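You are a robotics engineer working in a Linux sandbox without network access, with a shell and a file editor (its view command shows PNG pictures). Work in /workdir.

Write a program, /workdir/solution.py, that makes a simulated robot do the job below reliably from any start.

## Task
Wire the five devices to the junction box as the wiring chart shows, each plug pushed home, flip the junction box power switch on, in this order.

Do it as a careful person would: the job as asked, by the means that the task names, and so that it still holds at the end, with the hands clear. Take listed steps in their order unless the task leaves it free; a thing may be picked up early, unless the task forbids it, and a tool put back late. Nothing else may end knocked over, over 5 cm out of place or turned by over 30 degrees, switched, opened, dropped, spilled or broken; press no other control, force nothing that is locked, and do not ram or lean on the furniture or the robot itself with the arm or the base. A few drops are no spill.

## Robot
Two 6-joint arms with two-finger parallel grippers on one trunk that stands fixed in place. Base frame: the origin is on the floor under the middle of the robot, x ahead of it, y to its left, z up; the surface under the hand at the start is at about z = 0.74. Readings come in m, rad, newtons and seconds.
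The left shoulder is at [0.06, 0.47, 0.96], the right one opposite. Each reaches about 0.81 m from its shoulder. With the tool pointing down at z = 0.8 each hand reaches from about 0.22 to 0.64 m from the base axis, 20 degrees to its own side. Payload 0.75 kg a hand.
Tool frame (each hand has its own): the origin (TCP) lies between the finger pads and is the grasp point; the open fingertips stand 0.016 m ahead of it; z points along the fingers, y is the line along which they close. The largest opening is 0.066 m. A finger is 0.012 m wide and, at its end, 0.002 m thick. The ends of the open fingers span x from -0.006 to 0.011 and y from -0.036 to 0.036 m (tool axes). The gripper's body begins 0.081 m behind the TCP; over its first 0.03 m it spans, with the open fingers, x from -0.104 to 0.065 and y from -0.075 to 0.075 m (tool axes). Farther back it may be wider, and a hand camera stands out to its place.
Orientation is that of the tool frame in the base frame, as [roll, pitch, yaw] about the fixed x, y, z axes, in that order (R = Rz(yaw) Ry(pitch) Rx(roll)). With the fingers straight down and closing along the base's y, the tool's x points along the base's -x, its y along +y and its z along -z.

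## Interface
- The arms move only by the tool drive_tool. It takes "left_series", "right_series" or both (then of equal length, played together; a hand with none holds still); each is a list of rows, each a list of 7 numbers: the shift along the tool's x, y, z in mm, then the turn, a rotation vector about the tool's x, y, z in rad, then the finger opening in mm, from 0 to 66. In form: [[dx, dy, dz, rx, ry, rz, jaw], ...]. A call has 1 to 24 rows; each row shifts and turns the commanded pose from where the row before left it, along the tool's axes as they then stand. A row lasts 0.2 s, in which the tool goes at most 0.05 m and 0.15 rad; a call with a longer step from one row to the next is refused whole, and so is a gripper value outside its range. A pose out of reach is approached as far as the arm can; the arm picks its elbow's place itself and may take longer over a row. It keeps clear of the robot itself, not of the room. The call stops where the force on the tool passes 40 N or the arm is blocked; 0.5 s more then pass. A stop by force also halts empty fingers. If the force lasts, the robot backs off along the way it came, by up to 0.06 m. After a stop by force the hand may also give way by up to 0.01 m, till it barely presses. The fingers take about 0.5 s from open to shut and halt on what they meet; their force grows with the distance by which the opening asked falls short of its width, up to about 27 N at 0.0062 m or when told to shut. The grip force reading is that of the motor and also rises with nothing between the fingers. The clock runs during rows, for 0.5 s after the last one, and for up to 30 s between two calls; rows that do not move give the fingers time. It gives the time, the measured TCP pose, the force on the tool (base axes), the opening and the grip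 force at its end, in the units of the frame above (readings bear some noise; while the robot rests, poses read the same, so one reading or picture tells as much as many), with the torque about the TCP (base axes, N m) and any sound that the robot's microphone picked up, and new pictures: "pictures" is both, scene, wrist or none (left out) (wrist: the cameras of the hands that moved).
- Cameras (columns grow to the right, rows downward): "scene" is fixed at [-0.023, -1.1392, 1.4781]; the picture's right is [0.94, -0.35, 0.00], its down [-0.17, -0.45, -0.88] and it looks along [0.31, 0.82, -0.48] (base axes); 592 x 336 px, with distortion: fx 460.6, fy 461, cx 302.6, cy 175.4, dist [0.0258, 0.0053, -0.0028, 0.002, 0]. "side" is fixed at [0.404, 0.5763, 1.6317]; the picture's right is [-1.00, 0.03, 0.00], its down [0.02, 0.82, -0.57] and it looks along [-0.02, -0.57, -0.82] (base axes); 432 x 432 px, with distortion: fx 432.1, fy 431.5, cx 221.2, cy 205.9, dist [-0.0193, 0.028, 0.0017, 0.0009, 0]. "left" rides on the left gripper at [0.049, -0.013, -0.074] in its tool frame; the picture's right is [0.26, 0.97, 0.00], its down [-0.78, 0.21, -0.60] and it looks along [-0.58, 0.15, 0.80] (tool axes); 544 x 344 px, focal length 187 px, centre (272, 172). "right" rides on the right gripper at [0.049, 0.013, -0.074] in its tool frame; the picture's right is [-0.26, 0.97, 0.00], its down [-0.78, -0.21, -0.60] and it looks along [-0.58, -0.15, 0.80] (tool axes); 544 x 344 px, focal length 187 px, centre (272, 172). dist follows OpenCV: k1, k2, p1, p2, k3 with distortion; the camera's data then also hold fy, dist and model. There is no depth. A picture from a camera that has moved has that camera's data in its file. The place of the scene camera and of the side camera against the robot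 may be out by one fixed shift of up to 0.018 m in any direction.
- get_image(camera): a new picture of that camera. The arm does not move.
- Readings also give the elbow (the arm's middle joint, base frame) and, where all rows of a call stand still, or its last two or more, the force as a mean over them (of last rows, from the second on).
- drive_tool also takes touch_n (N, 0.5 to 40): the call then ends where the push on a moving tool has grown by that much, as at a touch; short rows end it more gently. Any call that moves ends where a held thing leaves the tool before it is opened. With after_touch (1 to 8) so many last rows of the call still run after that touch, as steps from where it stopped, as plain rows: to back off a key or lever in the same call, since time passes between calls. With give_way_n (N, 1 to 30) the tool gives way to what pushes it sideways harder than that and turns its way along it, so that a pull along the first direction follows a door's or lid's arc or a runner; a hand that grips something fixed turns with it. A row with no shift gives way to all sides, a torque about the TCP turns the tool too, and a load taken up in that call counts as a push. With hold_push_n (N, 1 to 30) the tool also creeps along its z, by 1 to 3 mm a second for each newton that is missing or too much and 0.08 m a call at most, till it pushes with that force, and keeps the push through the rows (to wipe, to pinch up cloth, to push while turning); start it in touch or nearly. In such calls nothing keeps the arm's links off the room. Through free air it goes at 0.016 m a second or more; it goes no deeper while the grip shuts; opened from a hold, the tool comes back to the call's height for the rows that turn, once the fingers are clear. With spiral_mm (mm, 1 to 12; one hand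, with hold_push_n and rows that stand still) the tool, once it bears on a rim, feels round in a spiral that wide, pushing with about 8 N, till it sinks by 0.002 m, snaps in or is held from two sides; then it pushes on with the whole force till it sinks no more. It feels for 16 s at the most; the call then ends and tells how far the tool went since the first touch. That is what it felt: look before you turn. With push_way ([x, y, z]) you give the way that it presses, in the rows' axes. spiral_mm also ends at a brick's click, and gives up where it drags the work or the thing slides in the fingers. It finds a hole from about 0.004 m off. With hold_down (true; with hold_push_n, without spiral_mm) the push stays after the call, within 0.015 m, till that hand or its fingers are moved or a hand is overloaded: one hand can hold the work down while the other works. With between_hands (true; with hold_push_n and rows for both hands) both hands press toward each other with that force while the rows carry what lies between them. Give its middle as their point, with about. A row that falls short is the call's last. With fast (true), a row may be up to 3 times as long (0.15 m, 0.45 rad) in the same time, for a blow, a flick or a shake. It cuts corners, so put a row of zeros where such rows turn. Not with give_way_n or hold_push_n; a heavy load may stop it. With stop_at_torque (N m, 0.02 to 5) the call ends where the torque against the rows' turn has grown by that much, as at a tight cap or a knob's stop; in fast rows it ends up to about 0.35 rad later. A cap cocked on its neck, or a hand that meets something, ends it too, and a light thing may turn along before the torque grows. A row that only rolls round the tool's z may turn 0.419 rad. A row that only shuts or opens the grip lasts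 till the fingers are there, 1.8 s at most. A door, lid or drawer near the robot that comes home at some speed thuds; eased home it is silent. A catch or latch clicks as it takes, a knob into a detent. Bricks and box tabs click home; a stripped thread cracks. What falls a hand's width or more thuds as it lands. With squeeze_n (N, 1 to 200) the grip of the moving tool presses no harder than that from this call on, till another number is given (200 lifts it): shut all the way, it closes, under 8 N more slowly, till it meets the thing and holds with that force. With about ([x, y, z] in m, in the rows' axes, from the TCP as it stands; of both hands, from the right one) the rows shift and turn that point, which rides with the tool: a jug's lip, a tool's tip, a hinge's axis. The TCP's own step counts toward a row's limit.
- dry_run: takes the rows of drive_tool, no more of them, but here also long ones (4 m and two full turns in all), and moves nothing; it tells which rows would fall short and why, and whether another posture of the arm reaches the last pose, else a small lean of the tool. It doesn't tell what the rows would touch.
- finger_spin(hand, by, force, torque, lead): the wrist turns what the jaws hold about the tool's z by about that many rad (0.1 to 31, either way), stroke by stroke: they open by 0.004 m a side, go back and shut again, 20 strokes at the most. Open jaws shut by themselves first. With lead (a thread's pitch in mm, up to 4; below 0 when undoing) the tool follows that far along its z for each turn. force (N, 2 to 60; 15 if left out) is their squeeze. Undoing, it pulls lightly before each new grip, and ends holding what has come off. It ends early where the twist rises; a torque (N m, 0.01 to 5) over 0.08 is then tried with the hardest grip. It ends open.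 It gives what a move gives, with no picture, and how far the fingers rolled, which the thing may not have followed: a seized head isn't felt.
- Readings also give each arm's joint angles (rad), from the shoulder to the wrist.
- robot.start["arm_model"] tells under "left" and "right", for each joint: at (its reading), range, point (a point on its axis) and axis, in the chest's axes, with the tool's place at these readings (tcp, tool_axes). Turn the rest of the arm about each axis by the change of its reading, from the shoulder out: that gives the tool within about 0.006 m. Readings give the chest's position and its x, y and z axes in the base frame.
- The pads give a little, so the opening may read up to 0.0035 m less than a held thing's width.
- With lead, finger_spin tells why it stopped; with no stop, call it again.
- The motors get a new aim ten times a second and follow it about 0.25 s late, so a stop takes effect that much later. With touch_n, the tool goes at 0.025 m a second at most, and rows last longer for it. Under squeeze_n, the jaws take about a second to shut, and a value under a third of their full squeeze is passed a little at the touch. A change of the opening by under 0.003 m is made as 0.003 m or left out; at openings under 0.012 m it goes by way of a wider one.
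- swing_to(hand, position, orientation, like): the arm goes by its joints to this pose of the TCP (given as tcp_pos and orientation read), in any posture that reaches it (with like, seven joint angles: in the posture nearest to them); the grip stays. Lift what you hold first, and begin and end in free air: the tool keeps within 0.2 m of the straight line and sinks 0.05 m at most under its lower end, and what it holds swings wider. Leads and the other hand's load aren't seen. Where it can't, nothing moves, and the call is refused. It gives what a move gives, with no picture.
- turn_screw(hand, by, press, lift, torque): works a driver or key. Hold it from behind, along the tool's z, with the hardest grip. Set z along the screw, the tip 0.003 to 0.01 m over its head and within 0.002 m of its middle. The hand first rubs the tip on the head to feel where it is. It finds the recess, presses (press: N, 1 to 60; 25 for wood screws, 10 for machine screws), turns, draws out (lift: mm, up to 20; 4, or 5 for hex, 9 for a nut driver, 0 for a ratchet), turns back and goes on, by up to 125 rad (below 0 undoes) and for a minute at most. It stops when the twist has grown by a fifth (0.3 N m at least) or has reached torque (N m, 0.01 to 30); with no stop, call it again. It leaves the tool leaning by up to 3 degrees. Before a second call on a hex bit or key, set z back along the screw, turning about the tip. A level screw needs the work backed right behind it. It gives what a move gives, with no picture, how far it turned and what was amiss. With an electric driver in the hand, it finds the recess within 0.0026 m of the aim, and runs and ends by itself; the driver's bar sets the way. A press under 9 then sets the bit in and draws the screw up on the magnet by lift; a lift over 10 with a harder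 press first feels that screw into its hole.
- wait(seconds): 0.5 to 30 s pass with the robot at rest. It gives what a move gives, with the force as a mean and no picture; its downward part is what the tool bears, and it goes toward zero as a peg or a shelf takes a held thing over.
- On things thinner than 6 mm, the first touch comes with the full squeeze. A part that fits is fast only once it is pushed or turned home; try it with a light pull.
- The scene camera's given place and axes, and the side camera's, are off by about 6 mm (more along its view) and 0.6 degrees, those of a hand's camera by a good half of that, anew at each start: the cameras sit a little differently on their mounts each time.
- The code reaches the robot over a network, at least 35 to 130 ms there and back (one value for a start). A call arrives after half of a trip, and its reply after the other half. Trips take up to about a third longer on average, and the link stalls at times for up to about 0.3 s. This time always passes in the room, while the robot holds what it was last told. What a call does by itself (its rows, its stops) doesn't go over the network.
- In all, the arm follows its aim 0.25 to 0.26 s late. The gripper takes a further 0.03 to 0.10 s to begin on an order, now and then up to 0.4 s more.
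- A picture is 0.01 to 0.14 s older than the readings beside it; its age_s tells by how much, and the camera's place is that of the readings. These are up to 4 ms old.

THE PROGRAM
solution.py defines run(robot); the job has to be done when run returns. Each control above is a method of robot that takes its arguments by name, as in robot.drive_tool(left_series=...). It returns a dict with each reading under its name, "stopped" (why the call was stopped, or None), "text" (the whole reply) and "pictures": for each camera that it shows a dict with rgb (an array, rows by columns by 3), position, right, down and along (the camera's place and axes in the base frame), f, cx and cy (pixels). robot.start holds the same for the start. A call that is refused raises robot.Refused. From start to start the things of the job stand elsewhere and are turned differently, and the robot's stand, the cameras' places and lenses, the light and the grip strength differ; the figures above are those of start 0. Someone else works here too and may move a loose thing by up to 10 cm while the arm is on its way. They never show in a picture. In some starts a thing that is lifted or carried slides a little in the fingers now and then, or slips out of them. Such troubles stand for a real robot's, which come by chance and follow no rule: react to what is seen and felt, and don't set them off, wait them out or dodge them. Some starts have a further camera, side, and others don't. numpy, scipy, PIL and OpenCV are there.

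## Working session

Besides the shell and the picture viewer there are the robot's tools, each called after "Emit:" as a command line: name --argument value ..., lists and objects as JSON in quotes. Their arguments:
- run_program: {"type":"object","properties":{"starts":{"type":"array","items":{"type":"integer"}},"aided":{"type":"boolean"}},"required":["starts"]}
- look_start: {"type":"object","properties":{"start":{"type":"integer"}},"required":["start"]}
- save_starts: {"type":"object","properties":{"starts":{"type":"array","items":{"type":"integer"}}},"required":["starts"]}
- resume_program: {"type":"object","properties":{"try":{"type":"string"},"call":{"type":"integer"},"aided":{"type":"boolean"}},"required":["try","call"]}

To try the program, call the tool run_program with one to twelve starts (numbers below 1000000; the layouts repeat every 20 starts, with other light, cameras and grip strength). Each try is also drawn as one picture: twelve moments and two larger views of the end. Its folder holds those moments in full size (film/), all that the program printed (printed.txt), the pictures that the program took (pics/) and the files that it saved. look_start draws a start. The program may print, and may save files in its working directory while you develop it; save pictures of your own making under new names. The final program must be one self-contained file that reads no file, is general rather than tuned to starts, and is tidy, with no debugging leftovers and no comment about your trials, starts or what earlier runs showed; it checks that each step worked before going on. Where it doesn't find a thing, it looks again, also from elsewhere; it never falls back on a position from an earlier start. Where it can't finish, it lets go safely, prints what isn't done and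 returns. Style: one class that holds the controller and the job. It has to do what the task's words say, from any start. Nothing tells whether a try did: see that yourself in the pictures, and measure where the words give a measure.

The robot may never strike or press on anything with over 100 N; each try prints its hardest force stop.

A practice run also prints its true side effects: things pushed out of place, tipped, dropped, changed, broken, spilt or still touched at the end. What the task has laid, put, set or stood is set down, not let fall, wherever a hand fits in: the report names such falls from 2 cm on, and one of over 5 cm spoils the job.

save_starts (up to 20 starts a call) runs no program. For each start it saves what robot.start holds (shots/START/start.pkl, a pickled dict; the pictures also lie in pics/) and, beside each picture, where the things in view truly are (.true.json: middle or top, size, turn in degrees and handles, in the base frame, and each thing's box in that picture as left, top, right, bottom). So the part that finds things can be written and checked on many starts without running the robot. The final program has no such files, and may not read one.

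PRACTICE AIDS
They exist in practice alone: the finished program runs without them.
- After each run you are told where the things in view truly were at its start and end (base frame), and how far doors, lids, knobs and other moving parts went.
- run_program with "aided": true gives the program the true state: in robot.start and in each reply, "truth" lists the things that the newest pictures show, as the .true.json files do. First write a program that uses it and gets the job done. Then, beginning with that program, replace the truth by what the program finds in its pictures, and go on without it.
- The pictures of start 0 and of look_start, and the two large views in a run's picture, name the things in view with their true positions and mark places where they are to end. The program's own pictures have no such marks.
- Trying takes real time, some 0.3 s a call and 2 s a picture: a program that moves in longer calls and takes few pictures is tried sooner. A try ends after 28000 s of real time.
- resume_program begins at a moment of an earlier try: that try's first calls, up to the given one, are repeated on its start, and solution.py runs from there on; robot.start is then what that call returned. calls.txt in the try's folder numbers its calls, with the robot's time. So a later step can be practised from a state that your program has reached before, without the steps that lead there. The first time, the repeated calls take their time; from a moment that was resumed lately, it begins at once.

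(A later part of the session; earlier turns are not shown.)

View /workdir/v/q.png

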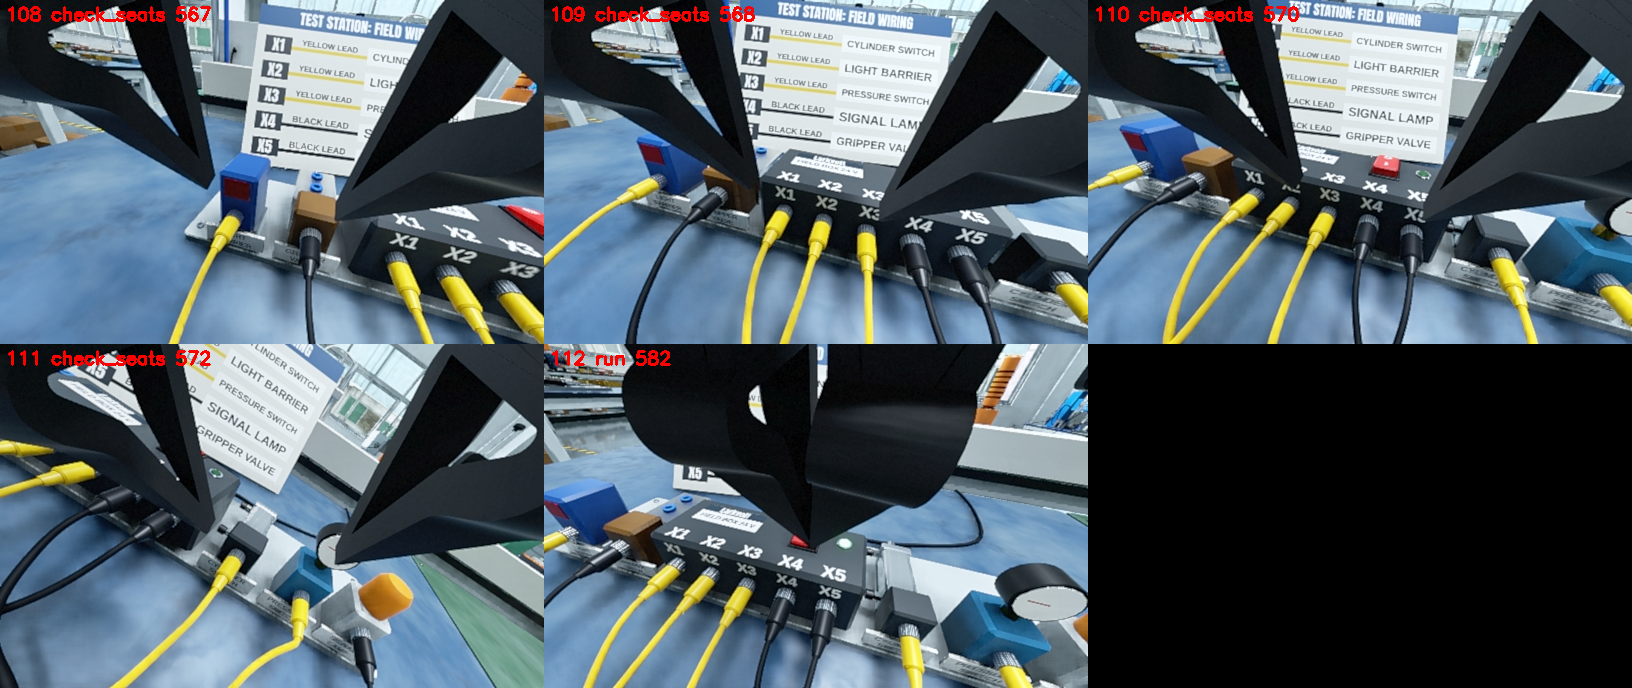

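```bash
cd /workdir; wc -l src/*.py dev/*.py; cat src/a_geom.py src/c_zhand.py
```

```text
   122 src/a_geom.py
   207 src/b_panel.py
   172 src/c_plugs.py
    75 src/c_wires.py
    53 src/c_zhand.py
   239 src/d_ctrl.py
    46 src/e_setup.py
   116 src/f_survey.py
   283 src/g_job.py
    49 dev/ba.py
    40 dev/ba2.py
    59 dev/ba3.py
    46 dev/base.py
    15 dev/e1.py
    19 dev/e10.py
    15 dev/e11.py
    13 dev/e12.py
    59 dev/e13.py
    12 dev/e14.py
    11 dev/e15.py
    19 dev/e16.py
    25 dev/e17.py
    19 dev/e18.py
    18 dev/e2.py
    21 dev/e3.py
    19 dev/e4.py
    14 dev/e5.py
    16 dev/e6.py
    25 dev/e7.py
    17 dev/e8.py
    21 dev/e9.py
    65 dev/fing.py
    33 dev/fing2.py
    24 dev/fr.py
    13 dev/fr2.py
    20 dev/fr3.py
    26 dev/fr4.py
    12 dev/he.py
    89 dev/hooks.py
    28 dev/kin.py
    21 dev/lib.py
    16 dev/lvl.py
    14 dev/m1.py
    13 dev/m2.py
     6 dev/m3.py
     4 dev/m4.py
    21 dev/o2.py
    13 dev/o3.py
    18 dev/o4.py
    26 dev/ortho.py
    16 dev/p1.py
    16 dev/p2.py
    27 dev/p3.py
     9 dev/p4.py
    19 dev/p5.py
    12 dev/p6.py
    11 dev/q1.py
    12 dev/q2.py
     8 dev/q3.py
    13 dev/q4.py
     7 dev/q5.py
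    19 dev/reach.py
    22 dev/t1.py
    44 dev/t2.py
     9 dev/t3.py
    25 dev/util.py
     4 dev/v1.py
    11 dev/v2.py
     6 dev/v3.py
    13 dev/v4.py
  2630 total
import itertools
from types import SimpleNamespace as Thing

import cv2
import numpy as np
from scipy.spatial.transform import Rotation

HANDS = ("left", "right")
JOINTS = [0, 1, 3, 4, 5, 6]
X, Y, Z = np.eye(3)

# The panel's frame (mm): the origin is on the bench under socket X3, x points into the sockets, z up.
SOCKET_Z = 46.0
SOCKETS = {
    "light barrier": (205.4, "yellow", (15, 45, 130)),
    "gripper valve": (138.3, "black", (70, 40, 15)),
    "X1": (72.0, "yellow", (20, 26, 32)),
    "X2": (36.0, "yellow", (20, 26, 32)),
    "X3": (0.0, "yellow", (20, 26, 32)),
    "X4": (-36.0, "black", (20, 26, 32)),
    "X5": (-72.0, "black", (20, 26, 32)),
    "cylinder switch": (-138.3, "yellow", (20, 26, 32)),
    "pressure switch": (-205.4, "yellow", (10, 75, 115)),
    "signal lamp": (-270.5, "black", (130, 135, 135)),
}
CHART = {"X1": "cylinder switch", "X2": "light barrier", "X3": "pressure switch",
         "X4": "signal lamp", "X5": "gripper valve"}
PARTNER = {**CHART, **{device: port for port, device in CHART.items()}}
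HOLE_RADIUS = {"yellow": 4.2, "black": 5.7}
BOX_TOP = 76.2
ROCKER_END = np.array([36.0, -40.0, 85.0])


# ---------------------------------------------------------------- geometry

def unit(v):
    return v / np.maximum(np.linalg.norm(v, axis=-1, keepdims=True), 1e-12)


def rotation(vector):
    return cv2.Rodrigues(np.asarray(vector, float))[0]


def rotation_vector(matrix):
    return Rotation.from_matrix(matrix).as_rotvec()


def attitude(yaw=0.0, pitch=0.0, roll=0.0):
    """Tool axes: fingers down, leaned ahead by pitch, rolled about the heading, turned by yaw (degrees)."""
    return Rotation.from_euler("yxz", [-pitch, roll, yaw], degrees=True).as_matrix() @ np.diag([-1.0, 1.0, -1.0])


def forward(arm, q):
    """Tool place and axes, and a point and the direction of each joint's axis (base frame)."""
    turn, shift, points, axes = np.eye(3), np.zeros(3), [], []
    for point, axis, angle in zip(arm.points, arm.axes, q - arm.at):
        points.append(turn @ point + shift)
        axes.append(turn @ axis)
        turn = turn @ rotation(axis * angle)
        shift = points[-1] - turn @ point
    return turn @ arm.tcp + shift, turn @ arm.tool, np.array(points), np.array(axes)


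def jacobian(place, points, axes):
    return np.vstack([np.cross(axes, place - points).T, axes.T])


def inverse(arm, place, axes, q):
    """Joint angles near q that put the tool at this pose (base frame), or None."""
    q = np.array(q, float)
    for _ in range(40):
        p, r, points, directions = forward(arm, q)
        error = np.r_[(place - p) / 300, rotation_vector(axes @ r.T)]
        if np.abs(error).max() < 2e-6:
            return q
        j = jacobian(p, points, directions) / np.array([300, 300, 300, 1, 1, 1])[:, None]
        step = np.linalg.solve(j.T @ j + 1e-6 * np.eye(6), j.T @ error)
        q += step * min(1.0, 0.4 / np.abs(step).max())
        q[2] = max(q[2], 0.02)
    return None


def project(view, points):
    q = (np.asarray(points, float) - view.place) @ view.axes
    return q[..., :2] / np.maximum(q[..., 2:], 1e-3) * view.f + view.centre


def rays(view, pixels):
    q = (np.asarray(pixels, float) - view.centre) / view.f
    return unit(np.concatenate([q, np.ones_like(q[..., :1])], -1) @ view.axes.T)


def on_level(view, pixels, height):
    r = rays(view, pixels)
    return view.place + r * (height - view.place[2]) / r[..., 2:]


def pixel_gradient(view, points):
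    """How the pixels of these points change with the points' coordinates."""
    q = (points - view.place) @ view.axes
    g = np.zeros(q.shape[:-1] + (2, 3))
    g[..., 0, 0] = g[..., 1, 1] = view.f / q[..., 2]
    g[..., 2] = -view.f * q[..., :2] / q[..., 2:] ** 2
    return g @ view.axes.T


def sample(image, pixels, border=0.0):
    flat = np.asarray(pixels, np.float32)
    flat = flat.reshape(-1, flat.shape[-2], 2)
    out = cv2.remap(image, flat, None, cv2.INTER_LINEAR, borderValue=(border,) * 4)
    return out.reshape(np.shape(pixels)[:-1] + image.shape[2:])


def peak(score):
    """The best value of a score map and its place (column, row) to a fraction of a cell."""
    row, column = np.unravel_index(np.argmax(score), score.shape)
    place = np.array([column, row], float)
    for k, line, i in ((0, score[row], column), (1, score[:, column], row)):
        if 0 < i < len(line) - 1:
            place[k] += 0.5 * (line[i - 1] - line[i + 1]) / min(line[i - 1] - 2 * line[i] + line[i + 1], -1e-9)
    return float(score[row, column]), place



# ---------------------------------------------------------------- room for the hand

# The panel's parts and the chart, as opposite corners.
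FIXTURES = np.array([[(-5, -324, -50), (135, 265, 7)], [(-6, -305, 0), (0, 240, 29)], [(0, -295, 0), (134, 226, 120)],
                     [(140, -250, 0), (300, 250, 280)]], float)
FINGERTIP, FINGER_FRONT = np.array([(8.3, 0, 16), (-2.3, 0, 16)])  # the corners of the fingers' ends
HAND_BLOCKS = [((-38, -78, -100), (25, 78, -74)), ((40, -36, -95), (65, 36, -70)), ((-105, -26, -138), (-38, 26, -97))]


def hand_points(gap):
    """Points all over the hand (tool frame)."""
    shares = np.linspace(0, 1, 7)[:, None]
    points = [a + shares * (b - a) for side, part in itertools.product((1, -1), FINGER_PARTS)
              for a, b in itertools.combinations(finger_corners(part, side, gap), 2)]
    points += [np.array(list(itertools.product(*np.linspace(low, high, 6).T))) for low, high in HAND_BLOCKS]
    return np.concatenate(points)


def clearance(points, seated):
    """How near the points come to the panel and to the plugs in these sockets."""
    beyond = np.maximum(FIXTURES[:, None, 0] - points, points - FIXTURES[:, None, 1])
    nearest = np.linalg.norm(np.maximum(beyond, 0), axis=-1).min()
    for name in seated:
        axis = np.clip(points, (HOME - 20, SOCKETS[name][0], SOCKET_Z), (0, SOCKETS[name][0], SOCKET_Z))
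        nearest = min(nearest, np.linalg.norm(points - axis, axis=1).min() - RADII[SOCKETS[name][1]][2])
    return nearest


def plug_axes(pose):
    return rotation(pose[3] * Z) @ rotation(-pose[4] * Y)


def hold_for(kind, pitch, yaw=0):
    """The tool's place and axes in the frame of a plug that it has taken off the bench at this pitch and yaw."""
    lean = np.radians(pitch)
    reach = 16 * np.cos(lean) + max(8.3 * np.sin(lean), -2.3 * np.sin(lean)) + 0.5
    return np.array([-1 - 16 * np.sin(lean) * np.cos(np.radians(yaw)), 0, reach - RADII[kind][1]]), attitude(yaw, pitch)


def tool_at(hold, pose, roll=0.0):
    """The tool's pose when the held plug has this pose and is rolled about its axis (degrees)."""
    axes = plug_axes(pose) @ rotation(np.radians(roll) * X)
    return np.asarray(pose[:3], float) + axes @ hold[0], axes @ hold[1]


def raised(pose, height):
    return pose[0] + height * Z, pose[1]


def ahead(pose, length):
    return pose[0] + length * X, pose[1]
```

```bash
cd /workdir; cat src/d_ctrl.py src/e_setup.py
```

```text
# ---------------------------------------------------------------- the robot

# How far a joint's aim must lead it (rad): against its sag, and through its friction, which grows with its load.
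SAG_PER_LOAD = np.array([0.0, 0.018, 0.019, 0.085, 0.080, 0.0])
PLAY = np.array([0.0039, 0.0004, 0.0080, 0.0021, 0.0014, 0.0053])
PLAY_PER_LOAD = np.array([0.0, 0.0112, 0.0, 0.0, 0.0, 0.0])
STIFFNESS = np.array([82.0, 250.0, 250.0, 52.0, 130.0, 20.0])  # N m a rad
OFFSET_SPREAD = np.radians([2.0, 1.0, 1.0, 3.0, 3.0, 3.0])
LONGEST_REACH = 592.0
TRAVEL_HEIGHT = 135.0
CARRY_HEIGHT = 66.0
BENCH_CELLS = np.array([(x, y, 7.0) for x in range(-280, 121, 10) for y in range(-520, 521, 10)
                        if x < -15 or not -335 < y < 275])


class Wiring:
    """Wires the devices to the junction box and switches it on. Lengths are in mm, in the panel's frame."""

    def __init__(self, robot):
        self.robot = robot
        self.marks = landmarks()
        self.sightings, self.posts, self.views, self.leads = [], [], [], []
        self.seated, self.heard, self.setbacks = set(), "", 0
        self.origin, self.heading = np.array([0.0, 0.0, 740.0]), 0.0
        self.arms = [self.build_arm(hand) for hand in HANDS]
        self.take_readings(robot.start)
        for arm in self.arms:
            arm.aim, arm.rest = forward(arm, arm.q)[:2], arm.q.copy()

    def build_arm(self, hand):
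        start = self.robot.start
        model = start["arm_model"][hand]
        chest = 1000 * np.array(start["chest position"])
        picture = start["pictures"][hand]
        tool = Rotation.from_euler("xyz", start[hand + "_orientation"]).as_matrix()
        return Thing(
            hand=hand, side=1 if hand == "left" else -1, jaw=66.0, astray=False,
            at=np.array(model["at"])[JOINTS], limits=np.array(model["range"])[JOINTS],
            points=1000 * np.array(model["point"])[JOINTS] + chest, axes=unit(np.array(model["axis"])[JOINTS]),
            tcp=1000 * np.array(model["tcp"]) + chest,
            tool=Rotation.from_matrix(np.array(model["tool_axes"]).T).as_matrix(),
            offsets=np.zeros(6), trim=np.zeros(3), lens_shift=np.zeros(6), q=None,
            mount=(1000 * tool.T @ (picture["position"] - np.array(start[hand + "_tcp_pos"])),
                   tool.T @ Rotation.from_matrix(np.c_[picture["right"], picture["down"], picture["along"]]).as_matrix()))

    # ------------------------------------------------------------ readings and frames

    def take_readings(self, reply):
        self.reply = reply
        self.heard += reply["text"].partition("heard:")[2]
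        for arm in self.arms:
            q = np.array(reply[arm.hand + "_joint angles"])[JOINTS]
            place = 1000 * np.array(reply[arm.hand + "_tcp_pos"])
            finer = inverse(arm, place, Rotation.from_euler("xyz", reply[arm.hand + "_orientation"]).as_matrix(), q)
            arm.q = finer if finer is not None and np.abs(finer - q).max() < 0.004 else q
            arm.gap = 1000 * reply[arm.hand + "_finger_gap"]
            arm.force = np.array(reply[arm.hand + "_wrist_force"])

    def to_panel(self, place, axes):
        back = rotation(-self.heading * Z)
        return back @ (place - self.origin), back @ axes

    def to_base(self, place, axes):
        turn = rotation(self.heading * Z)
        return turn @ place + self.origin, turn @ axes

    def pose(self, arm, q=None):
        return self.to_panel(*forward(arm, (arm.q if q is None else q) + arm.offsets)[:2])

    def joints_for(self, arm, place, axes, near=None):
        """The joint readings at which the tool truly has this pose, or None if it is out of reach."""
        place, axes = self.to_base(np.asarray(place, float), axes)
        wrist = place - np.linalg.norm(arm.tcp - arm.points[4]) * axes[:, 2]
        if np.linalg.norm(wrist - arm.points[1]) > LONGEST_REACH:
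            return None
        q = inverse(arm, place, axes, (arm.q if near is None else near) + arm.offsets)
        if q is None:
            return None
        q -= arm.offsets
        return q if q[4] > 0.15 and np.all((q > arm.limits[:, 0] + 0.05) & (q < arm.limits[:, 1] - 0.05)) else None

    def look(self, arm):
        picture = self.robot.get_image(camera=arm.hand)["pictures"][arm.hand]
        view = Thing(arm=arm, q=arm.q.copy(), gap=arm.gap, rgb=picture["rgb"], tone=tone(picture["rgb"]), f=picture["f"],
                     centre=np.array([picture["cx"], picture["cy"]]) - 0.5, picture=picture)
        return self.place_view(view)

    def place_view(self, view):
        place, axes = self.pose(view.arm, view.q)
        mount = self.in_hand(view)
        view.place, view.axes = place + axes @ mount.place, axes @ mount.axes
        return view

    @staticmethod
    def in_hand(view):
        """The view with the camera's pose in the tool frame."""
        place, axes = view.arm.mount
        shift = view.arm.lens_shift
        return Thing(**{**vars(view), "place": place + shift[:3], "axes": rotation(shift[3:]) @ axes})

    def hidden(self, view, margin=4):
        return finger_mask(self.in_hand(view), view.gap, margin)

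    # ------------------------------------------------------------ calibration

    def calibrate_mount(self, views):
        """Finds how the camera sits on the hand from the outline of the open fingers."""
        view = self.in_hand(views[0])
        view.tone = np.median([v.tone for v in views], axis=0)
        share = fit_mount(view, view.gap)
        if share > 0.6:
            view.arm.mount, view.arm.lens_shift = (view.place, view.axes), np.zeros(6)
        return share > 0.6

    def sight_marks(self, view, reach, least=0.7):
        hidden = self.hidden(view)
        found = [(mark.middle, match_decal(view, mark, reach, hidden)) for mark in self.marks]
        found = [(point, match[1]) for point, match in found if match and match[0] > least]
        return np.array([f[0] for f in found]).reshape(-1, 3), np.array([f[1] for f in found]).reshape(-1, 2)

    def calibrate(self, tolerance=1.0):
        """Fits the joints' zero offsets, the cameras' mounts and the panel's place to the landmarks seen."""
        lens = [0.7, 0.7, 0.7, 0.005, 0.005, 0.005]
        prior = 1 / np.r_[OFFSET_SPREAD, lens, OFFSET_SPREAD, lens, 500, 500, 4, 0.02] ** 2
        for scale in (8, 4, 2, 1, 1):
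            state = np.concatenate([np.r_[a.offsets, a.lens_shift] for a in self.arms] + [self.origin, [self.heading]])
            normal, pull = np.diag(prior), -prior * (state - np.r_[np.zeros(24), state[24:26], 740, 0])
            for view, points, pixels in self.sightings:
                self.place_view(view)
                _, tool, joint_points, joint_axes = forward(view.arm, view.q + view.arm.offsets)
                joint_points, joint_axes = (np.array(v) for v in zip(*map(self.to_panel, joint_points, joint_axes)))
                tool, back = rotation(-self.heading * Z) @ tool, rotation(-self.heading * Z)
                motion = np.zeros((len(points), 28, 3))
                k = 12 * self.arms.index(view.arm)
                motion[:, k:k + 6] = -np.cross(joint_axes, points[:, None] - joint_points)
                motion[:, k + 6:k + 9] = -tool.T
                motion[:, k + 9:k + 12] = -np.cross(tool.T, (points - view.place)[:, None])
                motion[:, 24:27] = back.T
                motion[:, 27] = np.cross(Z, points)
                j = np.einsum("nij,nkj->nik", pixel_gradient(view, points), motion).reshape(-1, 28)
                error = pixels - project(view, points)
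                weight = np.repeat(1 / (1 + (error ** 2).sum(1) / (scale * tolerance) ** 2), 2)
                normal += j.T @ (j * weight[:, None])
                pull += j.T @ (weight * error.ravel())
            state += np.linalg.solve(normal, pull)
            for arm, values in zip(self.arms, state[:24].reshape(2, 12)):
                arm.offsets, arm.lens_shift = values[:6], values[6:]
            self.origin, self.heading = state[24:27], state[27]
        for view, _, _ in self.sightings:
            self.place_view(view)

    def acquire(self, view):
        """Finds the panel in a view whose pose may be out by some degrees; gives the landmarks seen and the origin."""
        raw = Thing(**vars(view))
        raw.place, raw.axes = self.to_base(view.place, view.axes)
        score, guess, origin = find_box_top(raw, self.hidden(view))
        guess.place = guess.place - origin
        for reach in (6, 4, 3):
            points, pixels = self.sight_marks(guess, reach, 0.65)
            if score < 0.5 or len(points) < 5:
                return None
            resect(guess, points, pixels, reach / 3)
        good = np.linalg.norm(project(guess, points) - pixels, axis=1) < 1.5
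        return (points[good], pixels[good], origin) if good.sum() >= 6 else None

    # ------------------------------------------------------------ motion

    def rows_to(self, arm, place, axes, stride):
        """Rows that take the arm's aim straight to this pose (base frame)."""
        start, now = arm.aim
        turn = rotation_vector(now.T @ axes)
        count = max(1, int(np.ceil(max(np.linalg.norm(place - start), 332 * np.linalg.norm(turn)) / stride)))
        rows = []
        for _ in range(count):
            rows.append([float(v) for v in (*(now.T @ (place - start) / count), *(turn / count), arm.jaw)])
            now = now @ rotation(turn / count)
        arm.aim = place, axes
        return rows

    def rows_for_joints(self, arm, q, before, push=None, stride=49):
        """Rows to the aim that brings the joints from before to q and has the tool exert push (N) there."""
        place, tool, points, axes = forward(arm, q)
        load = np.zeros(6)
        for point, mass, count in ((points[2], 0.5, 2), (points[4], 1.0, 3), (points[4] + 100 * tool[:, 2], 1.0, 6)):
            load[:count] += mass * (np.cross(point - points[:count], -Z) * axes[:count]).sum(1) / 1000
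        lead = np.clip((q - before) / 0.0008, -1, 1) * (PLAY + PLAY_PER_LOAD * np.abs(load)) - SAG_PER_LOAD * load
        if push is not None:
            lead += jacobian(place, points, axes)[:3].T @ push / 1000 / STIFFNESS
        place, tool = forward(arm, q + lead)[:2]
        return self.rows_to(arm, place + arm.trim, tool, stride)

    def play(self, arm, rows, **options):
        """Runs the rows; False if the robot stopped them, which leaves the arm's aim uncertain."""
        for k in range(0, len(rows), 24):
            self.take_readings(self.robot.drive_tool(**{arm.hand + "_series": rows[k:k + 24]}, **options))
            if self.reply["stopped"]:
                arm.aim, arm.astray = forward(arm, arm.q)[:2], True
                return False
        return True

    def path(self, arm, poses, step, start=None):
        """Joint readings along straight lines through these poses, or None if one is out of reach."""
        joints = [arm.q if start is None else self.joints_for(arm, *start)]
        start, now = start or self.pose(arm)
        for place, axes in poses:
            place, turn = np.asarray(place, float), rotation_vector(axes @ now.T)
            count = max(1, int(np.ceil(max(np.linalg.norm(place - start) / step, np.linalg.norm(turn) / (step / 300)))))
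            for share in np.arange(1, count + 1) / count:
                if joints[-1] is not None:
                    joints.append(self.joints_for(arm, start + share * (place - start), rotation(share * turn) @ now, joints[-1]))
            start, now = place, axes
        return None if joints[-1] is None else joints

    def move(self, arm, *poses, step=35.0, start=None, push=None):
        """Goes through these poses. Given the start it was last sent to, no joint turns back to mend a small miss."""
        joints = self.path(arm, poses, step, start)
        return joints is not None and self.play(
            arm, [row for before, q in zip(joints, joints[1:]) for row in self.rows_for_joints(arm, q, before, push)])

    def swing(self, arm, place, axes):
        """Goes to this pose (base frame) by the joints, after which the arm's aim is known exactly."""
        try:
            self.take_readings(self.robot.swing_to(
                hand=arm.hand, position=(place / 1000).tolist(), orientation=Rotation.from_matrix(axes).as_euler("xyz").tolist(),
                like=self.reply[arm.hand + "_joint angles"]))
        except self.robot.Refused:
            return
        arm.astray = bool(self.reply["stopped"])
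        arm.aim = forward(arm, arm.q)[:2] if arm.astray else (place, axes)

    def regain_aim(self, arm):
        """To be called in free air."""
        if arm.astray:
            self.swing(arm, *arm.aim)

    def grip(self, arm, opening):
        arm.jaw = float(opening)
        self.play(arm, [[0.0] * 6 + [arm.jaw]] * 2)

    # ------------------------------------------------------------ finding the panel

    def rest_pose(self, arm):
        return self.to_panel(np.array([270.0, 440.0 * arm.side, 1010.0]), attitude(0, 10))

    def reachable(self, arm, place, yaw, pitch):
        """A pose near this one that the arm reaches, rolled toward its shoulder if need be."""
        for back, roll in itertools.product(range(0, 300, 25), (0, 12, 24)):
            pose = np.array(place, float) + back * arm.side * Y, attitude(yaw, pitch, -roll * arm.side)
            if self.joints_for(arm, *pose) is not None:
                return pose
        return self.rest_pose(arm)

    def find_panel(self):
        """Finds the panel and calibrates both arms on it."""
        for arm in self.arms:
            self.swing(arm, *self.to_base(*self.rest_pose(arm)))
        for arm in self.arms:
            views = [self.look(arm)]
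            for x, y, z, pitch in ((430, 90, 950, 20), (400, 0, 940, 25), (430, 170, 930, 20), (380, -60, 980, 10)):
                self.move(arm, self.reachable(arm, self.to_panel(np.array([x, y * arm.side + 40, z]), Z)[0], 0, pitch))
                views.append(self.look(arm))
                self.calibrate_mount(views)
                found = self.acquire(self.place_view(views[-1]))
                if found:
                    break
            else:
                return False
            if not self.sightings:
                self.origin = found[2]
            self.sightings.append((views[-1], *found[:2]))
            self.calibrate(3)
            self.calibrate()
            for x, y, z, yaw, pitch in ((-45, 40, 150, 12, 22), (-45, -20, 95, 0, 35), (-45, 70, 85, -15, 35),
                                        (-45, 190, 85, 0, 30), (-45, 200, 150, -25, 20), (-60, 200, 250, 15, 0)):
                self.move(arm, self.reachable(arm, (x, y * arm.side, z), yaw * arm.side, pitch))
                views.append(self.look(arm))
                self.sightings.append((views[-1], *self.sight_marks(views[-1], 9)))
                self.calibrate()
            self.calibrate_mount(views)
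            self.calibrate()
            self.move(arm, self.rest_pose(arm))
        self.sightings = [(view, *self.sight_marks(view, 3)) for view, _, _ in self.sightings]
        self.calibrate()
        return True
```

```bash
cd /workdir; cat src/f_survey.py
```

```text
    # ------------------------------------------------------------ looking over the bench

    def take_over(self, arm):
        """Sends the other arm out of the way."""
        for other in self.arms:
            if other is not arm and np.linalg.norm(self.pose(other)[0] - self.rest_pose(other)[0]) > 30:
                self.travel(other, *self.rest_pose(other))

    def travel(self, arm, place, axes):
        """Takes an empty hand to this pose, above everything on the bench."""
        arm.trim = np.zeros(3)
        if arm.astray:
            self.move(arm, raised(self.pose(arm), max(TRAVEL_HEIGHT - self.pose(arm)[0][2], 5)))
            self.regain_aim(arm)
        here, now = self.pose(arm)
        height = max(TRAVEL_HEIGHT, min(here[2], place[2]))
        up, over = ([(np.r_[p[:2], height], r)] * bool(p[2] < height - 5) for p, r in ((here, now), (place, axes)))
        for way in (up + over, up + [self.rest_pose(arm)] + over):
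            if self.path(arm, way + [(place, axes)], 35.0):
                return self.move(arm, *way, (place, axes))
        self.move(arm, (here + 60 * Z, now))
        self.swing(arm, *self.to_base(*self.rest_pose(arm)))
        return self.move(arm, *over, (place, axes))

    def lookouts(self):
        """Poses that look down on the bench, each with the cells that it shows well."""
        found = []
        for arm in self.arms:
            view = self.in_hand(next(v for v, _, _ in self.sightings if v.arm is arm))
            blind = finger_mask(view, 66.0, 14)
            blind[:14] = blind[-14:] = blind[:, :14] = blind[:, -14:] = 1
            for x, y, z, pitch in itertools.product((-190, -130, -70, -10), range(-480, 481, 60), (170, 230), (-25, -12, 0)):
                place, axes = np.array([x, y, z], float), attitude(0, pitch) @ rotation(np.radians(15) * arm.side * Z)
                if self.joints_for(arm, place, axes) is not None:
                    there = Thing(**{**vars(view), "place": place + axes @ view.place, "axes": axes @ view.axes})
                    steep = unit(there.place - BENCH_CELLS)[:, 2] > 0.72
                    shown = steep & (sample(blind, project(there, BENCH_CELLS), 1.0) < 0.5)
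                    found.append(Thing(arm=arm, pose=(place, axes), shown=shown))
        return found

    def survey(self, wanted, share=0.97, shun=()):
        """Takes as few pictures as show the wanted cells of the bench, from other posts than those to shun."""
        self.posts = self.posts or self.lookouts()
        posts = [post for post in self.posts
                 if all(np.linalg.norm(post.pose[0] - view.post.pose[0]) > 70 or post.arm is not view.arm for view in shun)]
        left = wanted & np.any([post.shown for post in posts], axis=0)
        chosen, enough = [], (1 - share) * left.sum()
        while left.sum() > enough:
            chosen.append(max(posts, key=lambda post: (post.shown & left).sum()))
            left &= ~chosen[-1].shown
        views = []
        for arm in sorted(self.arms, key=lambda a: a.side * self.to_base(*self.pose(a))[0][1]):
            for post in sorted((p for p in chosen if p.arm is arm), key=lambda p: arm.side * p.pose[0][1] * (-1 if views else 1)):
                self.take_over(arm)
                arm.jaw = 66.0
                self.travel(arm, *post.pose)
                views.append(self.look_at_bench(arm))
                views[-1].post = post
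        return views

    def look_at_bench(self, arm):
        """A view with its colour maps, in which the fingers and the seated plugs are blanked out."""
        view = self.look(arm)
        view.maps = colour_maps(view, self.hidden(view))
        for name in self.seated:
            paint_out(view, seated_plug(name), (0, 0, 0, 0))
        view.soft = cv2.GaussianBlur(view.maps, (0, 0), 0.6)
        return view

    def find_leads(self):
        """The leads that still have a loose plug; None where the plugs seen don't match the empty sockets."""
        wanted = np.ones(len(BENCH_CELLS), bool)
        if self.leads:
            known = np.concatenate([np.linspace(lead.plugs[0].pose[:2], lead.plugs[1].pose[:2], 9) for lead in self.leads]
                                   + [lead.path[:, :2] for lead in self.leads if lead.path is not None])
            wanted = np.linalg.norm(BENCH_CELLS[:, None, :2] - known, axis=-1).min(1) < 75
        views = []
        for attempt in range(3):
            views += self.survey(wanted | (attempt > 0), shun=views)
            plugs = sorted(find_plugs(views), key=lambda plug: -plug.score)
            found = {kind: [plug for plug in plugs if plug.kind == kind] for kind in KINDS}
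            if any(plug.score > 0.72 for kind in KINDS for plug in found[kind][self.empty_sockets(kind):]):
                self.check_seats()
            if all(len(found[kind]) >= self.empty_sockets(kind) for kind in KINDS):
                self.views, self.leads = views, []
                for kind in KINDS:
                    begun = [seated_plug(name) for name in self.seated
                             if SOCKETS[name][1] == kind and PARTNER[name] not in self.seated]
                    self.leads += pair_up(views, begun + found[kind][:self.empty_sockets(kind)])
                return self.leads
        return None

    def empty_sockets(self, kind):
        return sum(name not in self.seated for name in SOCKETS if SOCKETS[name][1] == kind)

    def check_seats(self):
        """Looks at the seated plugs; those that aren't there any more are struck off. Gives those that stand out."""
        unseen, proud = set(self.seated), []
        for arm, y in itertools.product(self.arms, (170, 36, -36, -140, -240, 100, -200)):
            pose = self.reachable(arm, (-45, y, 125), 0, 25)
            if abs(pose[0][1] - y) > 80 or not any(abs(SOCKETS[name][0] - pose[0][1]) < 110 for name in unseen):
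                continue
            self.take_over(arm)
            arm.jaw = 66.0
            self.travel(arm, *pose)
            view = self.look(arm)
            for name in sorted(unseen):
                seen = seat_gap(view, name, self.hidden(view))
                if seen:
                    unseen.remove(name)
                    if seen[0] < 0.5:
                        self.seated.remove(name)
                    elif seen[1] > 3:
                        proud.append(name)
        return proud
```

```bash
cd /workdir; cat src/g_job.py
```

```text
    # ------------------------------------------------------------ planning

    def next_step(self):
        """The plug to take next and its socket: a lead that is begun is finished, and the topmost goes first."""
        for lead in self.leads:
            if lead.plugs[0].socket:
                return lead.plugs[1], PARTNER[lead.plugs[0].socket]
        steps = []
        for kind in KINDS:
            leads = sorted((lead for lead in self.leads if lead.kind == kind), key=lambda l: sum(p.pose[1] for p in l.plugs))
            pairs = sorted((sorted(pair, key=lambda name: SOCKETS[name][0]) for pair in CHART.items()
                            if SOCKETS[pair[0]][1] == kind and pair[0] not in self.seated),
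                           key=lambda pair: sum(SOCKETS[name][0] for name in pair))
            for lead, (right_socket, left_socket) in zip(leads, pairs):
                right, left = sorted(lead.plugs, key=lambda plug: plug.pose[1])
                spread_left, spread_right = SOCKETS[left_socket][0] - right.pose[1], left.pose[1] - SOCKETS[right_socket][0]
                covered = sum(lies_on(self.views, other, lead) > 0 for other in self.leads)
                steps.append((1000 * covered + abs(left.pose[1] + right.pose[1]) / 2,
                              (left, left_socket) if spread_left > spread_right else (right, right_socket)))
        return min(steps, key=lambda step: step[0])[1]

    def reaches(self, arm, *poses):
        return all(self.joints_for(arm, *pose, near=arm.rest) is not None for pose in poses)

    def can_take(self, arm, plug, hold, room=2.5):
        place, axes = tool_at(hold, plug.pose)
        points = hand_points(2 * RADII[plug.kind][2] + 8) @ axes.T + place
        return (min(clearance(points + height * Z, self.seated) for height in range(0, 60, 8)) > room
                and self.reaches(arm, (place, axes), raised((place, axes), TRAVEL_HEIGHT - place[2])))

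    def roll_for(self, arm, hold, name):
        """The least roll with which the arm reaches this socket, or None."""
        y = SOCKETS[name][0]
        for roll in -arm.side * np.array([0, 7, 14, 21]):
            if self.reaches(arm, tool_at(hold, (HOME + 8, y, SOCKET_Z, 0, 0), roll), tool_at(hold, (-35, y, CARRY_HEIGHT + 5, 0, 0), roll)):
                return roll
        return None

    def direct_way(self, plug, name):
        """The arm, hold and roll with which one hand takes this plug and puts it in, or None."""
        ways = []
        for arm, pitch in itertools.product(self.arms, (20, 27, 34, 42, 15)):
            hold = hold_for(plug.kind, pitch)
            roll = self.roll_for(arm, hold, name)
            if roll is not None and self.can_take(arm, plug, hold):
                across = -arm.side * (SOCKETS[name][0] + plug.pose[1] + 2 * self.origin[1])
                ways.append((abs(roll) + abs(pitch - 20) + across / 100, (arm, hold, roll)))
        return min(ways, key=lambda way: way[0])[1] if ways else None

    def free_spot(self, arm, plug, hold, name):
        """Where this arm can lay the plug down so that it can be taken to its socket from there, or None."""
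        spots = np.array(list(itertools.product(range(-200, -65, 15), range(-400, 401, 15), [RADII[plug.kind][1]],
                                                np.radians([0, -30, 30, -60, 60]), [0])))
        about = np.array(list(itertools.product(range(-30, 31, 6), range(-24, 25, 4), [0])))
        points = spots[:, None, :3] + about @ np.array([plug_axes(spot).T for spot in spots])
        clutter = 1 - colours_at(self.views, points)[..., 0].mean(1)
        cost = (600 * clutter + 0.3 * np.linalg.norm(spots[:, :2] - plug.pose[:2], axis=1)
                + 0.1 * np.abs(spots[:, 1] - SOCKETS[name][0]) + 25 * np.abs(spots[:, 3]))
        if PARTNER[name] in self.seated:
            tails = spots[:, :2] - 50 * direction(spots[:, 3])[:, :2]
            cost[np.linalg.norm(tails - (HOME - 50, SOCKETS[PARTNER[name]][0]), axis=1) > 0.75 * CABLE_LENGTH] = np.inf
        for spot in spots[np.argsort(cost)[:np.isfinite(cost).sum()]]:
            there = Thing(kind=plug.kind, pose=spot)
            if self.can_take(arm, there, hold) and all(
                    self.direct_way(Thing(kind=plug.kind, pose=spot + shift), name)
                    for shift in ((0, 15, 0, 0.3, 0), (0, -15, 0, -0.3, 0))):
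                return spot
        return None

    # ------------------------------------------------------------ handling plugs

    def take(self, arm, plug, hold):
        """Picks the plug up; gives the hold as it came out, or None if the plug wasn't there or wasn't gripped."""
        self.take_over(arm)
        arm.jaw = 0.0
        if not self.travel(arm, *raised(tool_at(hold, plug.pose), 95)):
            return None
        views = [self.look_at_bench(arm)]
        found = [p for p in find_plugs(views, 0.6) if p.kind == plug.kind and np.linalg.norm(p.pose[:2] - plug.pose[:2]) < 12]
        plug = fit_plug(views + self.views, plug.kind, found[0].pose if found else plug.pose, (2, 2, 2, 0.06, 0.05))
        if plug_fit(views[0], plug.kind, plug.pose[None])[0] < 0.58 or not self.can_take(arm, plug, hold, 0.1):
            return None
        above = raised(tool_at(hold, plug.pose), 26)
        if not self.move(arm, raised(above, 34), above, step=15):
            return None
        self.grip(arm, 2 * RADII[plug.kind][2] + (8, 5, 12)[self.setbacks % 3])
        arm.trim = np.clip(above[0] - self.pose(arm)[0], -3, 3) * (0.7, 0.7, 0)
        views.append(self.look_at_bench(arm))
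        plug = fit_plug(views, plug.kind, plug.pose, (1.5, 1.5, 1, 0.04, 0.03))
        grasp = tool_at(hold, plug.pose)
        if plug_fit(views[1], plug.kind, plug.pose[None])[0] < 0.5 or not self.move(arm, raised(grasp, 18), raised(grasp, -2.5), step=6):
            return None
        self.grip(arm, 0)
        offset = plug_axes(plug.pose).T @ (self.pose(arm)[0] - plug.pose[:3])
        if self.holds(arm, plug.kind) and offset[2] < hold[0][2] + 5:
            return offset * (1, 0, 1), hold[1]
        self.let_go(arm, plug.kind)
        return None

    @staticmethod
    def holds(arm, kind):
        return -2.3 < arm.gap - 2 * RADII[kind][2] < 0.8

    def ease(self, arm):
        """Takes the force off the tool where it stands."""
        self.play(arm, self.rows_for_joints(arm, arm.q, arm.q, stride=12))

    def let_go(self, arm, kind):
        """Eases off, opens the fingers and draws them up."""
        self.ease(arm)
        self.grip(arm, max(arm.gap, 2 * RADII[kind][2]) + 7)
        place, axes = self.pose(arm)
        self.move(arm, (place + 50 * Z - 8 * axes[:, 2], axes), step=15)

    def carry(self, arm, hold, goal, roll=0.0):
        """Lifts the held plug over the cables and brings it above the goal, keeping away from the panel."""
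        arm.trim = np.zeros(3)
        place, axes = self.pose(arm)
        lifted = np.r_[place[:2], CARRY_HEIGHT + hold[0][2]]
        over, final = tool_at(hold, (*goal[:2], CARRY_HEIGHT, *goal[3:]), roll)
        way = [(lifted, axes), (np.minimum(lifted, (-70, np.inf, np.inf)), axes), (np.minimum(over, (-85, np.inf, np.inf)), final)]
        if abs(over[1] - lifted[1]) < 25:
            way = way[:1]
        if arm.astray:
            self.move(arm, way[0], step=18)
            self.regain_aim(arm)
        return self.move(arm, *way, (over, final), step=18)

    def lay_down(self, arm, kind, hold, spot):
        if self.carry(arm, hold, spot):
            self.move(arm, raised(tool_at(hold, spot), 12), step=12)
            self.move(arm, tool_at(hold, spot), step=5)
        self.let_go(arm, kind)

    def line_up(self, arm, mouth):
        """Brings the tool to 4 mm short of this pose; the stroke is repeated, trimmed by its miss, till it ends in line."""
        back, near = ahead(mouth, -15), ahead(mouth, -4)
        for _ in range(4):
            if not self.move(arm, back, step=8):
                return False
            self.regain_aim(arm)
            if not self.move(arm, near, step=4, start=back):
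                return False
            miss = near[0] - self.pose(arm)[0]
            if np.linalg.norm(miss[1:]) < 0.9:
                break
            arm.trim = np.clip(arm.trim + 0.85 * miss, -8, 8)
        return True

    def shove(self, arm, axes, force):
        """A short push toward the panel (N); True once the plug has snapped home."""
        here = self.pose(arm)[0], axes
        joints = self.path(arm, [ahead(here, 2.5)], 50.0, here)
        if joints:
            out, back = (self.rows_for_joints(arm, joints[-1], joints[0], push, 147) for push in (force * X, None))
            self.play(arm, out + [[0.0] * 6 + [arm.jaw]] + back, fast=True)
        return "snap" in self.heard

    def enter(self, arm, mouth):
        """Feels the tip into the socket from this pose; gives the x at which it first touched, or None if it met the rim."""
        if not self.line_up(arm, mouth):
            return None
        lag = mouth[0][0] - 4 - self.pose(arm)[0][0]
        for before, depth in zip((-4, 0, 2, 4, 6, 8), (0, 2, 4, 6, 8, 10)):
            self.move(arm, ahead(mouth, depth), step=2.5, start=ahead(mouth, before))
            touch = self.pose(arm)[0][0]
            if mouth[0][0] + depth - touch > lag + 1.2:
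                break
        snapped = any(self.shove(arm, mouth[1], force) for force in (4, 8, 13))
        return touch if snapped or self.pose(arm)[0][0] > touch + 1.3 else None

    def rock(self, arm, axes, rise):
        """Tilts the hand, whose axes these are, about the tip of the entered plug (degrees); gives its new axes."""
        place, turn, tip = self.pose(arm)[0], rotation(-np.radians(rise) * Y), np.array([3, 0, SOCKET_Z])
        self.move(arm, (tip + turn @ (place - tip), turn @ axes), step=10, start=(place, axes), push=3 * X)
        return turn @ axes

    def work_home(self, arm, axes, forces, limit, way):
        """Shoves the entered plug ever harder, then tilted this way and the other, since it only goes in when it is level."""
        tilt = 0
        for force, rise in [(force, 0) for force in forces] + [(forces[-1], way * rise) for rise in (4, 8, -4, -8)]:
            if "snap" in self.heard or self.pose(arm)[0][0] > limit:
                break
            if rise != tilt:
                axes, tilt = self.rock(arm, axes, rise - tilt), rise
            self.shove(arm, axes, force)
        if tilt and "snap" not in self.heard:
            self.rock(arm, axes, -tilt)
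        return "snap" in self.heard

    def push_from_behind(self, arm, name, axes):
        """Takes the plug that sticks in this socket by its boot, where it can't slip, and shoves it home."""
        y, kind, _ = SOCKETS[name]
        behind = np.array([TOUCH - 13, y, SOCKET_Z - 3]) - axes @ FINGER_FRONT, axes
        self.grip(arm, 2 * RADII[kind][2] + 4)
        self.move(arm, ahead(behind, -3), step=5)
        self.move(arm, behind, step=3, start=ahead(behind, -3))
        self.grip(arm, 0)
        limit = self.pose(arm)[0][0] + 12
        return 4 < arm.gap < 11 and any(self.work_home(arm, axes, forces, limit, 1) for forces in ((22, 27, 32), (38,)))

    def push_in(self, arm, kind, hold, name, roll):
        """Finds the socket with the held plug's tip and pushes the plug home."""
        mouth, axes = tool_at(hold, (TOUCH, SOCKETS[name][0], SOCKET_Z, 0, 0), roll)
        self.heard = ""
        for aside, up in ((0, 0), (0, 2.5), (0, -2.5), (2.5, 0), (-2.5, 0), (0, 5), (0, -5)):
            if not self.holds(arm, kind):
                return False
            touch = self.enter(arm, (mouth + (0, aside, up), axes))
            if touch is not None:
                return self.work_home(arm, axes, (18, 22, 26), touch + 9, np.sign(up + 0.1)) or self.push_from_behind(arm, name, axes)
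        return False

    def connect(self, plug, name):
        """One try at bringing this plug into this socket, or to where that can be done."""
        way = self.direct_way(plug, name)
        if way is None:
            return self.shift(plug, name)
        arm, hold, roll = way
        hold = self.take(arm, plug, hold)
        if hold is None:
            return False
        y = SOCKETS[name][0]
        if self.carry(arm, hold, (TOUCH - 15, y, SOCKET_Z, 0, 0), roll):
            if self.push_in(arm, plug.kind, hold, name, roll):
                self.seated.add(name)
                self.let_go(arm, plug.kind)
                return True
            self.move(arm, ahead(self.pose(arm), -18), step=6)
        spot = self.free_spot(arm, plug, hold, name) if arm.gap > 3 else None
        if spot is None:
            self.let_go(arm, plug.kind)
        else:
            self.lay_down(arm, plug.kind, hold, spot)
        return False

    def shift(self, plug, name):
        """Lays the plug where a hand that reaches its socket can take it."""
        for yaw, pitch, arm in itertools.product((0, 180), (20, 30, 10, 0, 42, -12), self.arms):
            hold = hold_for(plug.kind, pitch, yaw)
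            spot = self.free_spot(arm, plug, hold, name) if self.can_take(arm, plug, hold) else None
            if spot is not None:
                hold = self.take(arm, plug, hold)
                if hold is not None:
                    self.lay_down(arm, plug.kind, hold, spot)
                return hold is not None
        return False

    def wire(self):
        """Plugs the leads in; True when all plugs are seen to be home."""
        for _ in range(24):
            if len(self.seated) == len(SOCKETS):
                self.check_seats()
                if len(self.seated) == len(SOCKETS):
                    return True
            if not self.find_leads():
                return False
            self.setbacks = 0 if self.connect(*self.next_step()) else self.setbacks + 1
            if self.setbacks > 3:
                return False
        return False

    # ------------------------------------------------------------ the power switch

    def press_switch(self):
        """Presses the near end of the rocker with shut fingers, ever harder till it clicks or has given way."""
        ways = [(arm, attitude(-arm.side * yaw, pitch)) for yaw, pitch in ((0, 20), (25, 25), (45, 30)) for arm in self.arms]
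        ways = [(arm, (ROCKER_END - axes @ FINGERTIP, axes)) for arm, axes in ways]
        arm, touch = next(way for way in ways if self.reaches(way[0], raised(way[1], -6), raised(way[1], 45)))
        self.take_over(arm)
        arm.jaw = 0.0
        self.travel(arm, *raised(touch, 45))
        self.move(arm, raised(touch, 20), step=10)
        self.move(arm, raised(touch, 8), step=5)
        arm.trim = np.clip(touch[0] + 8 * Z - self.pose(arm)[0], -3, 3)
        self.heard = ""
        for force in (0, 4, 8, 13, 19, 26, 33):
            if not self.move(arm, raised(touch, -2), step=4, start=raised(touch, 2), push=-force * Z) or "click" in self.heard:
                break
        self.ease(arm)
        self.move(arm, raised(touch, 45), step=15)
        return arm
```

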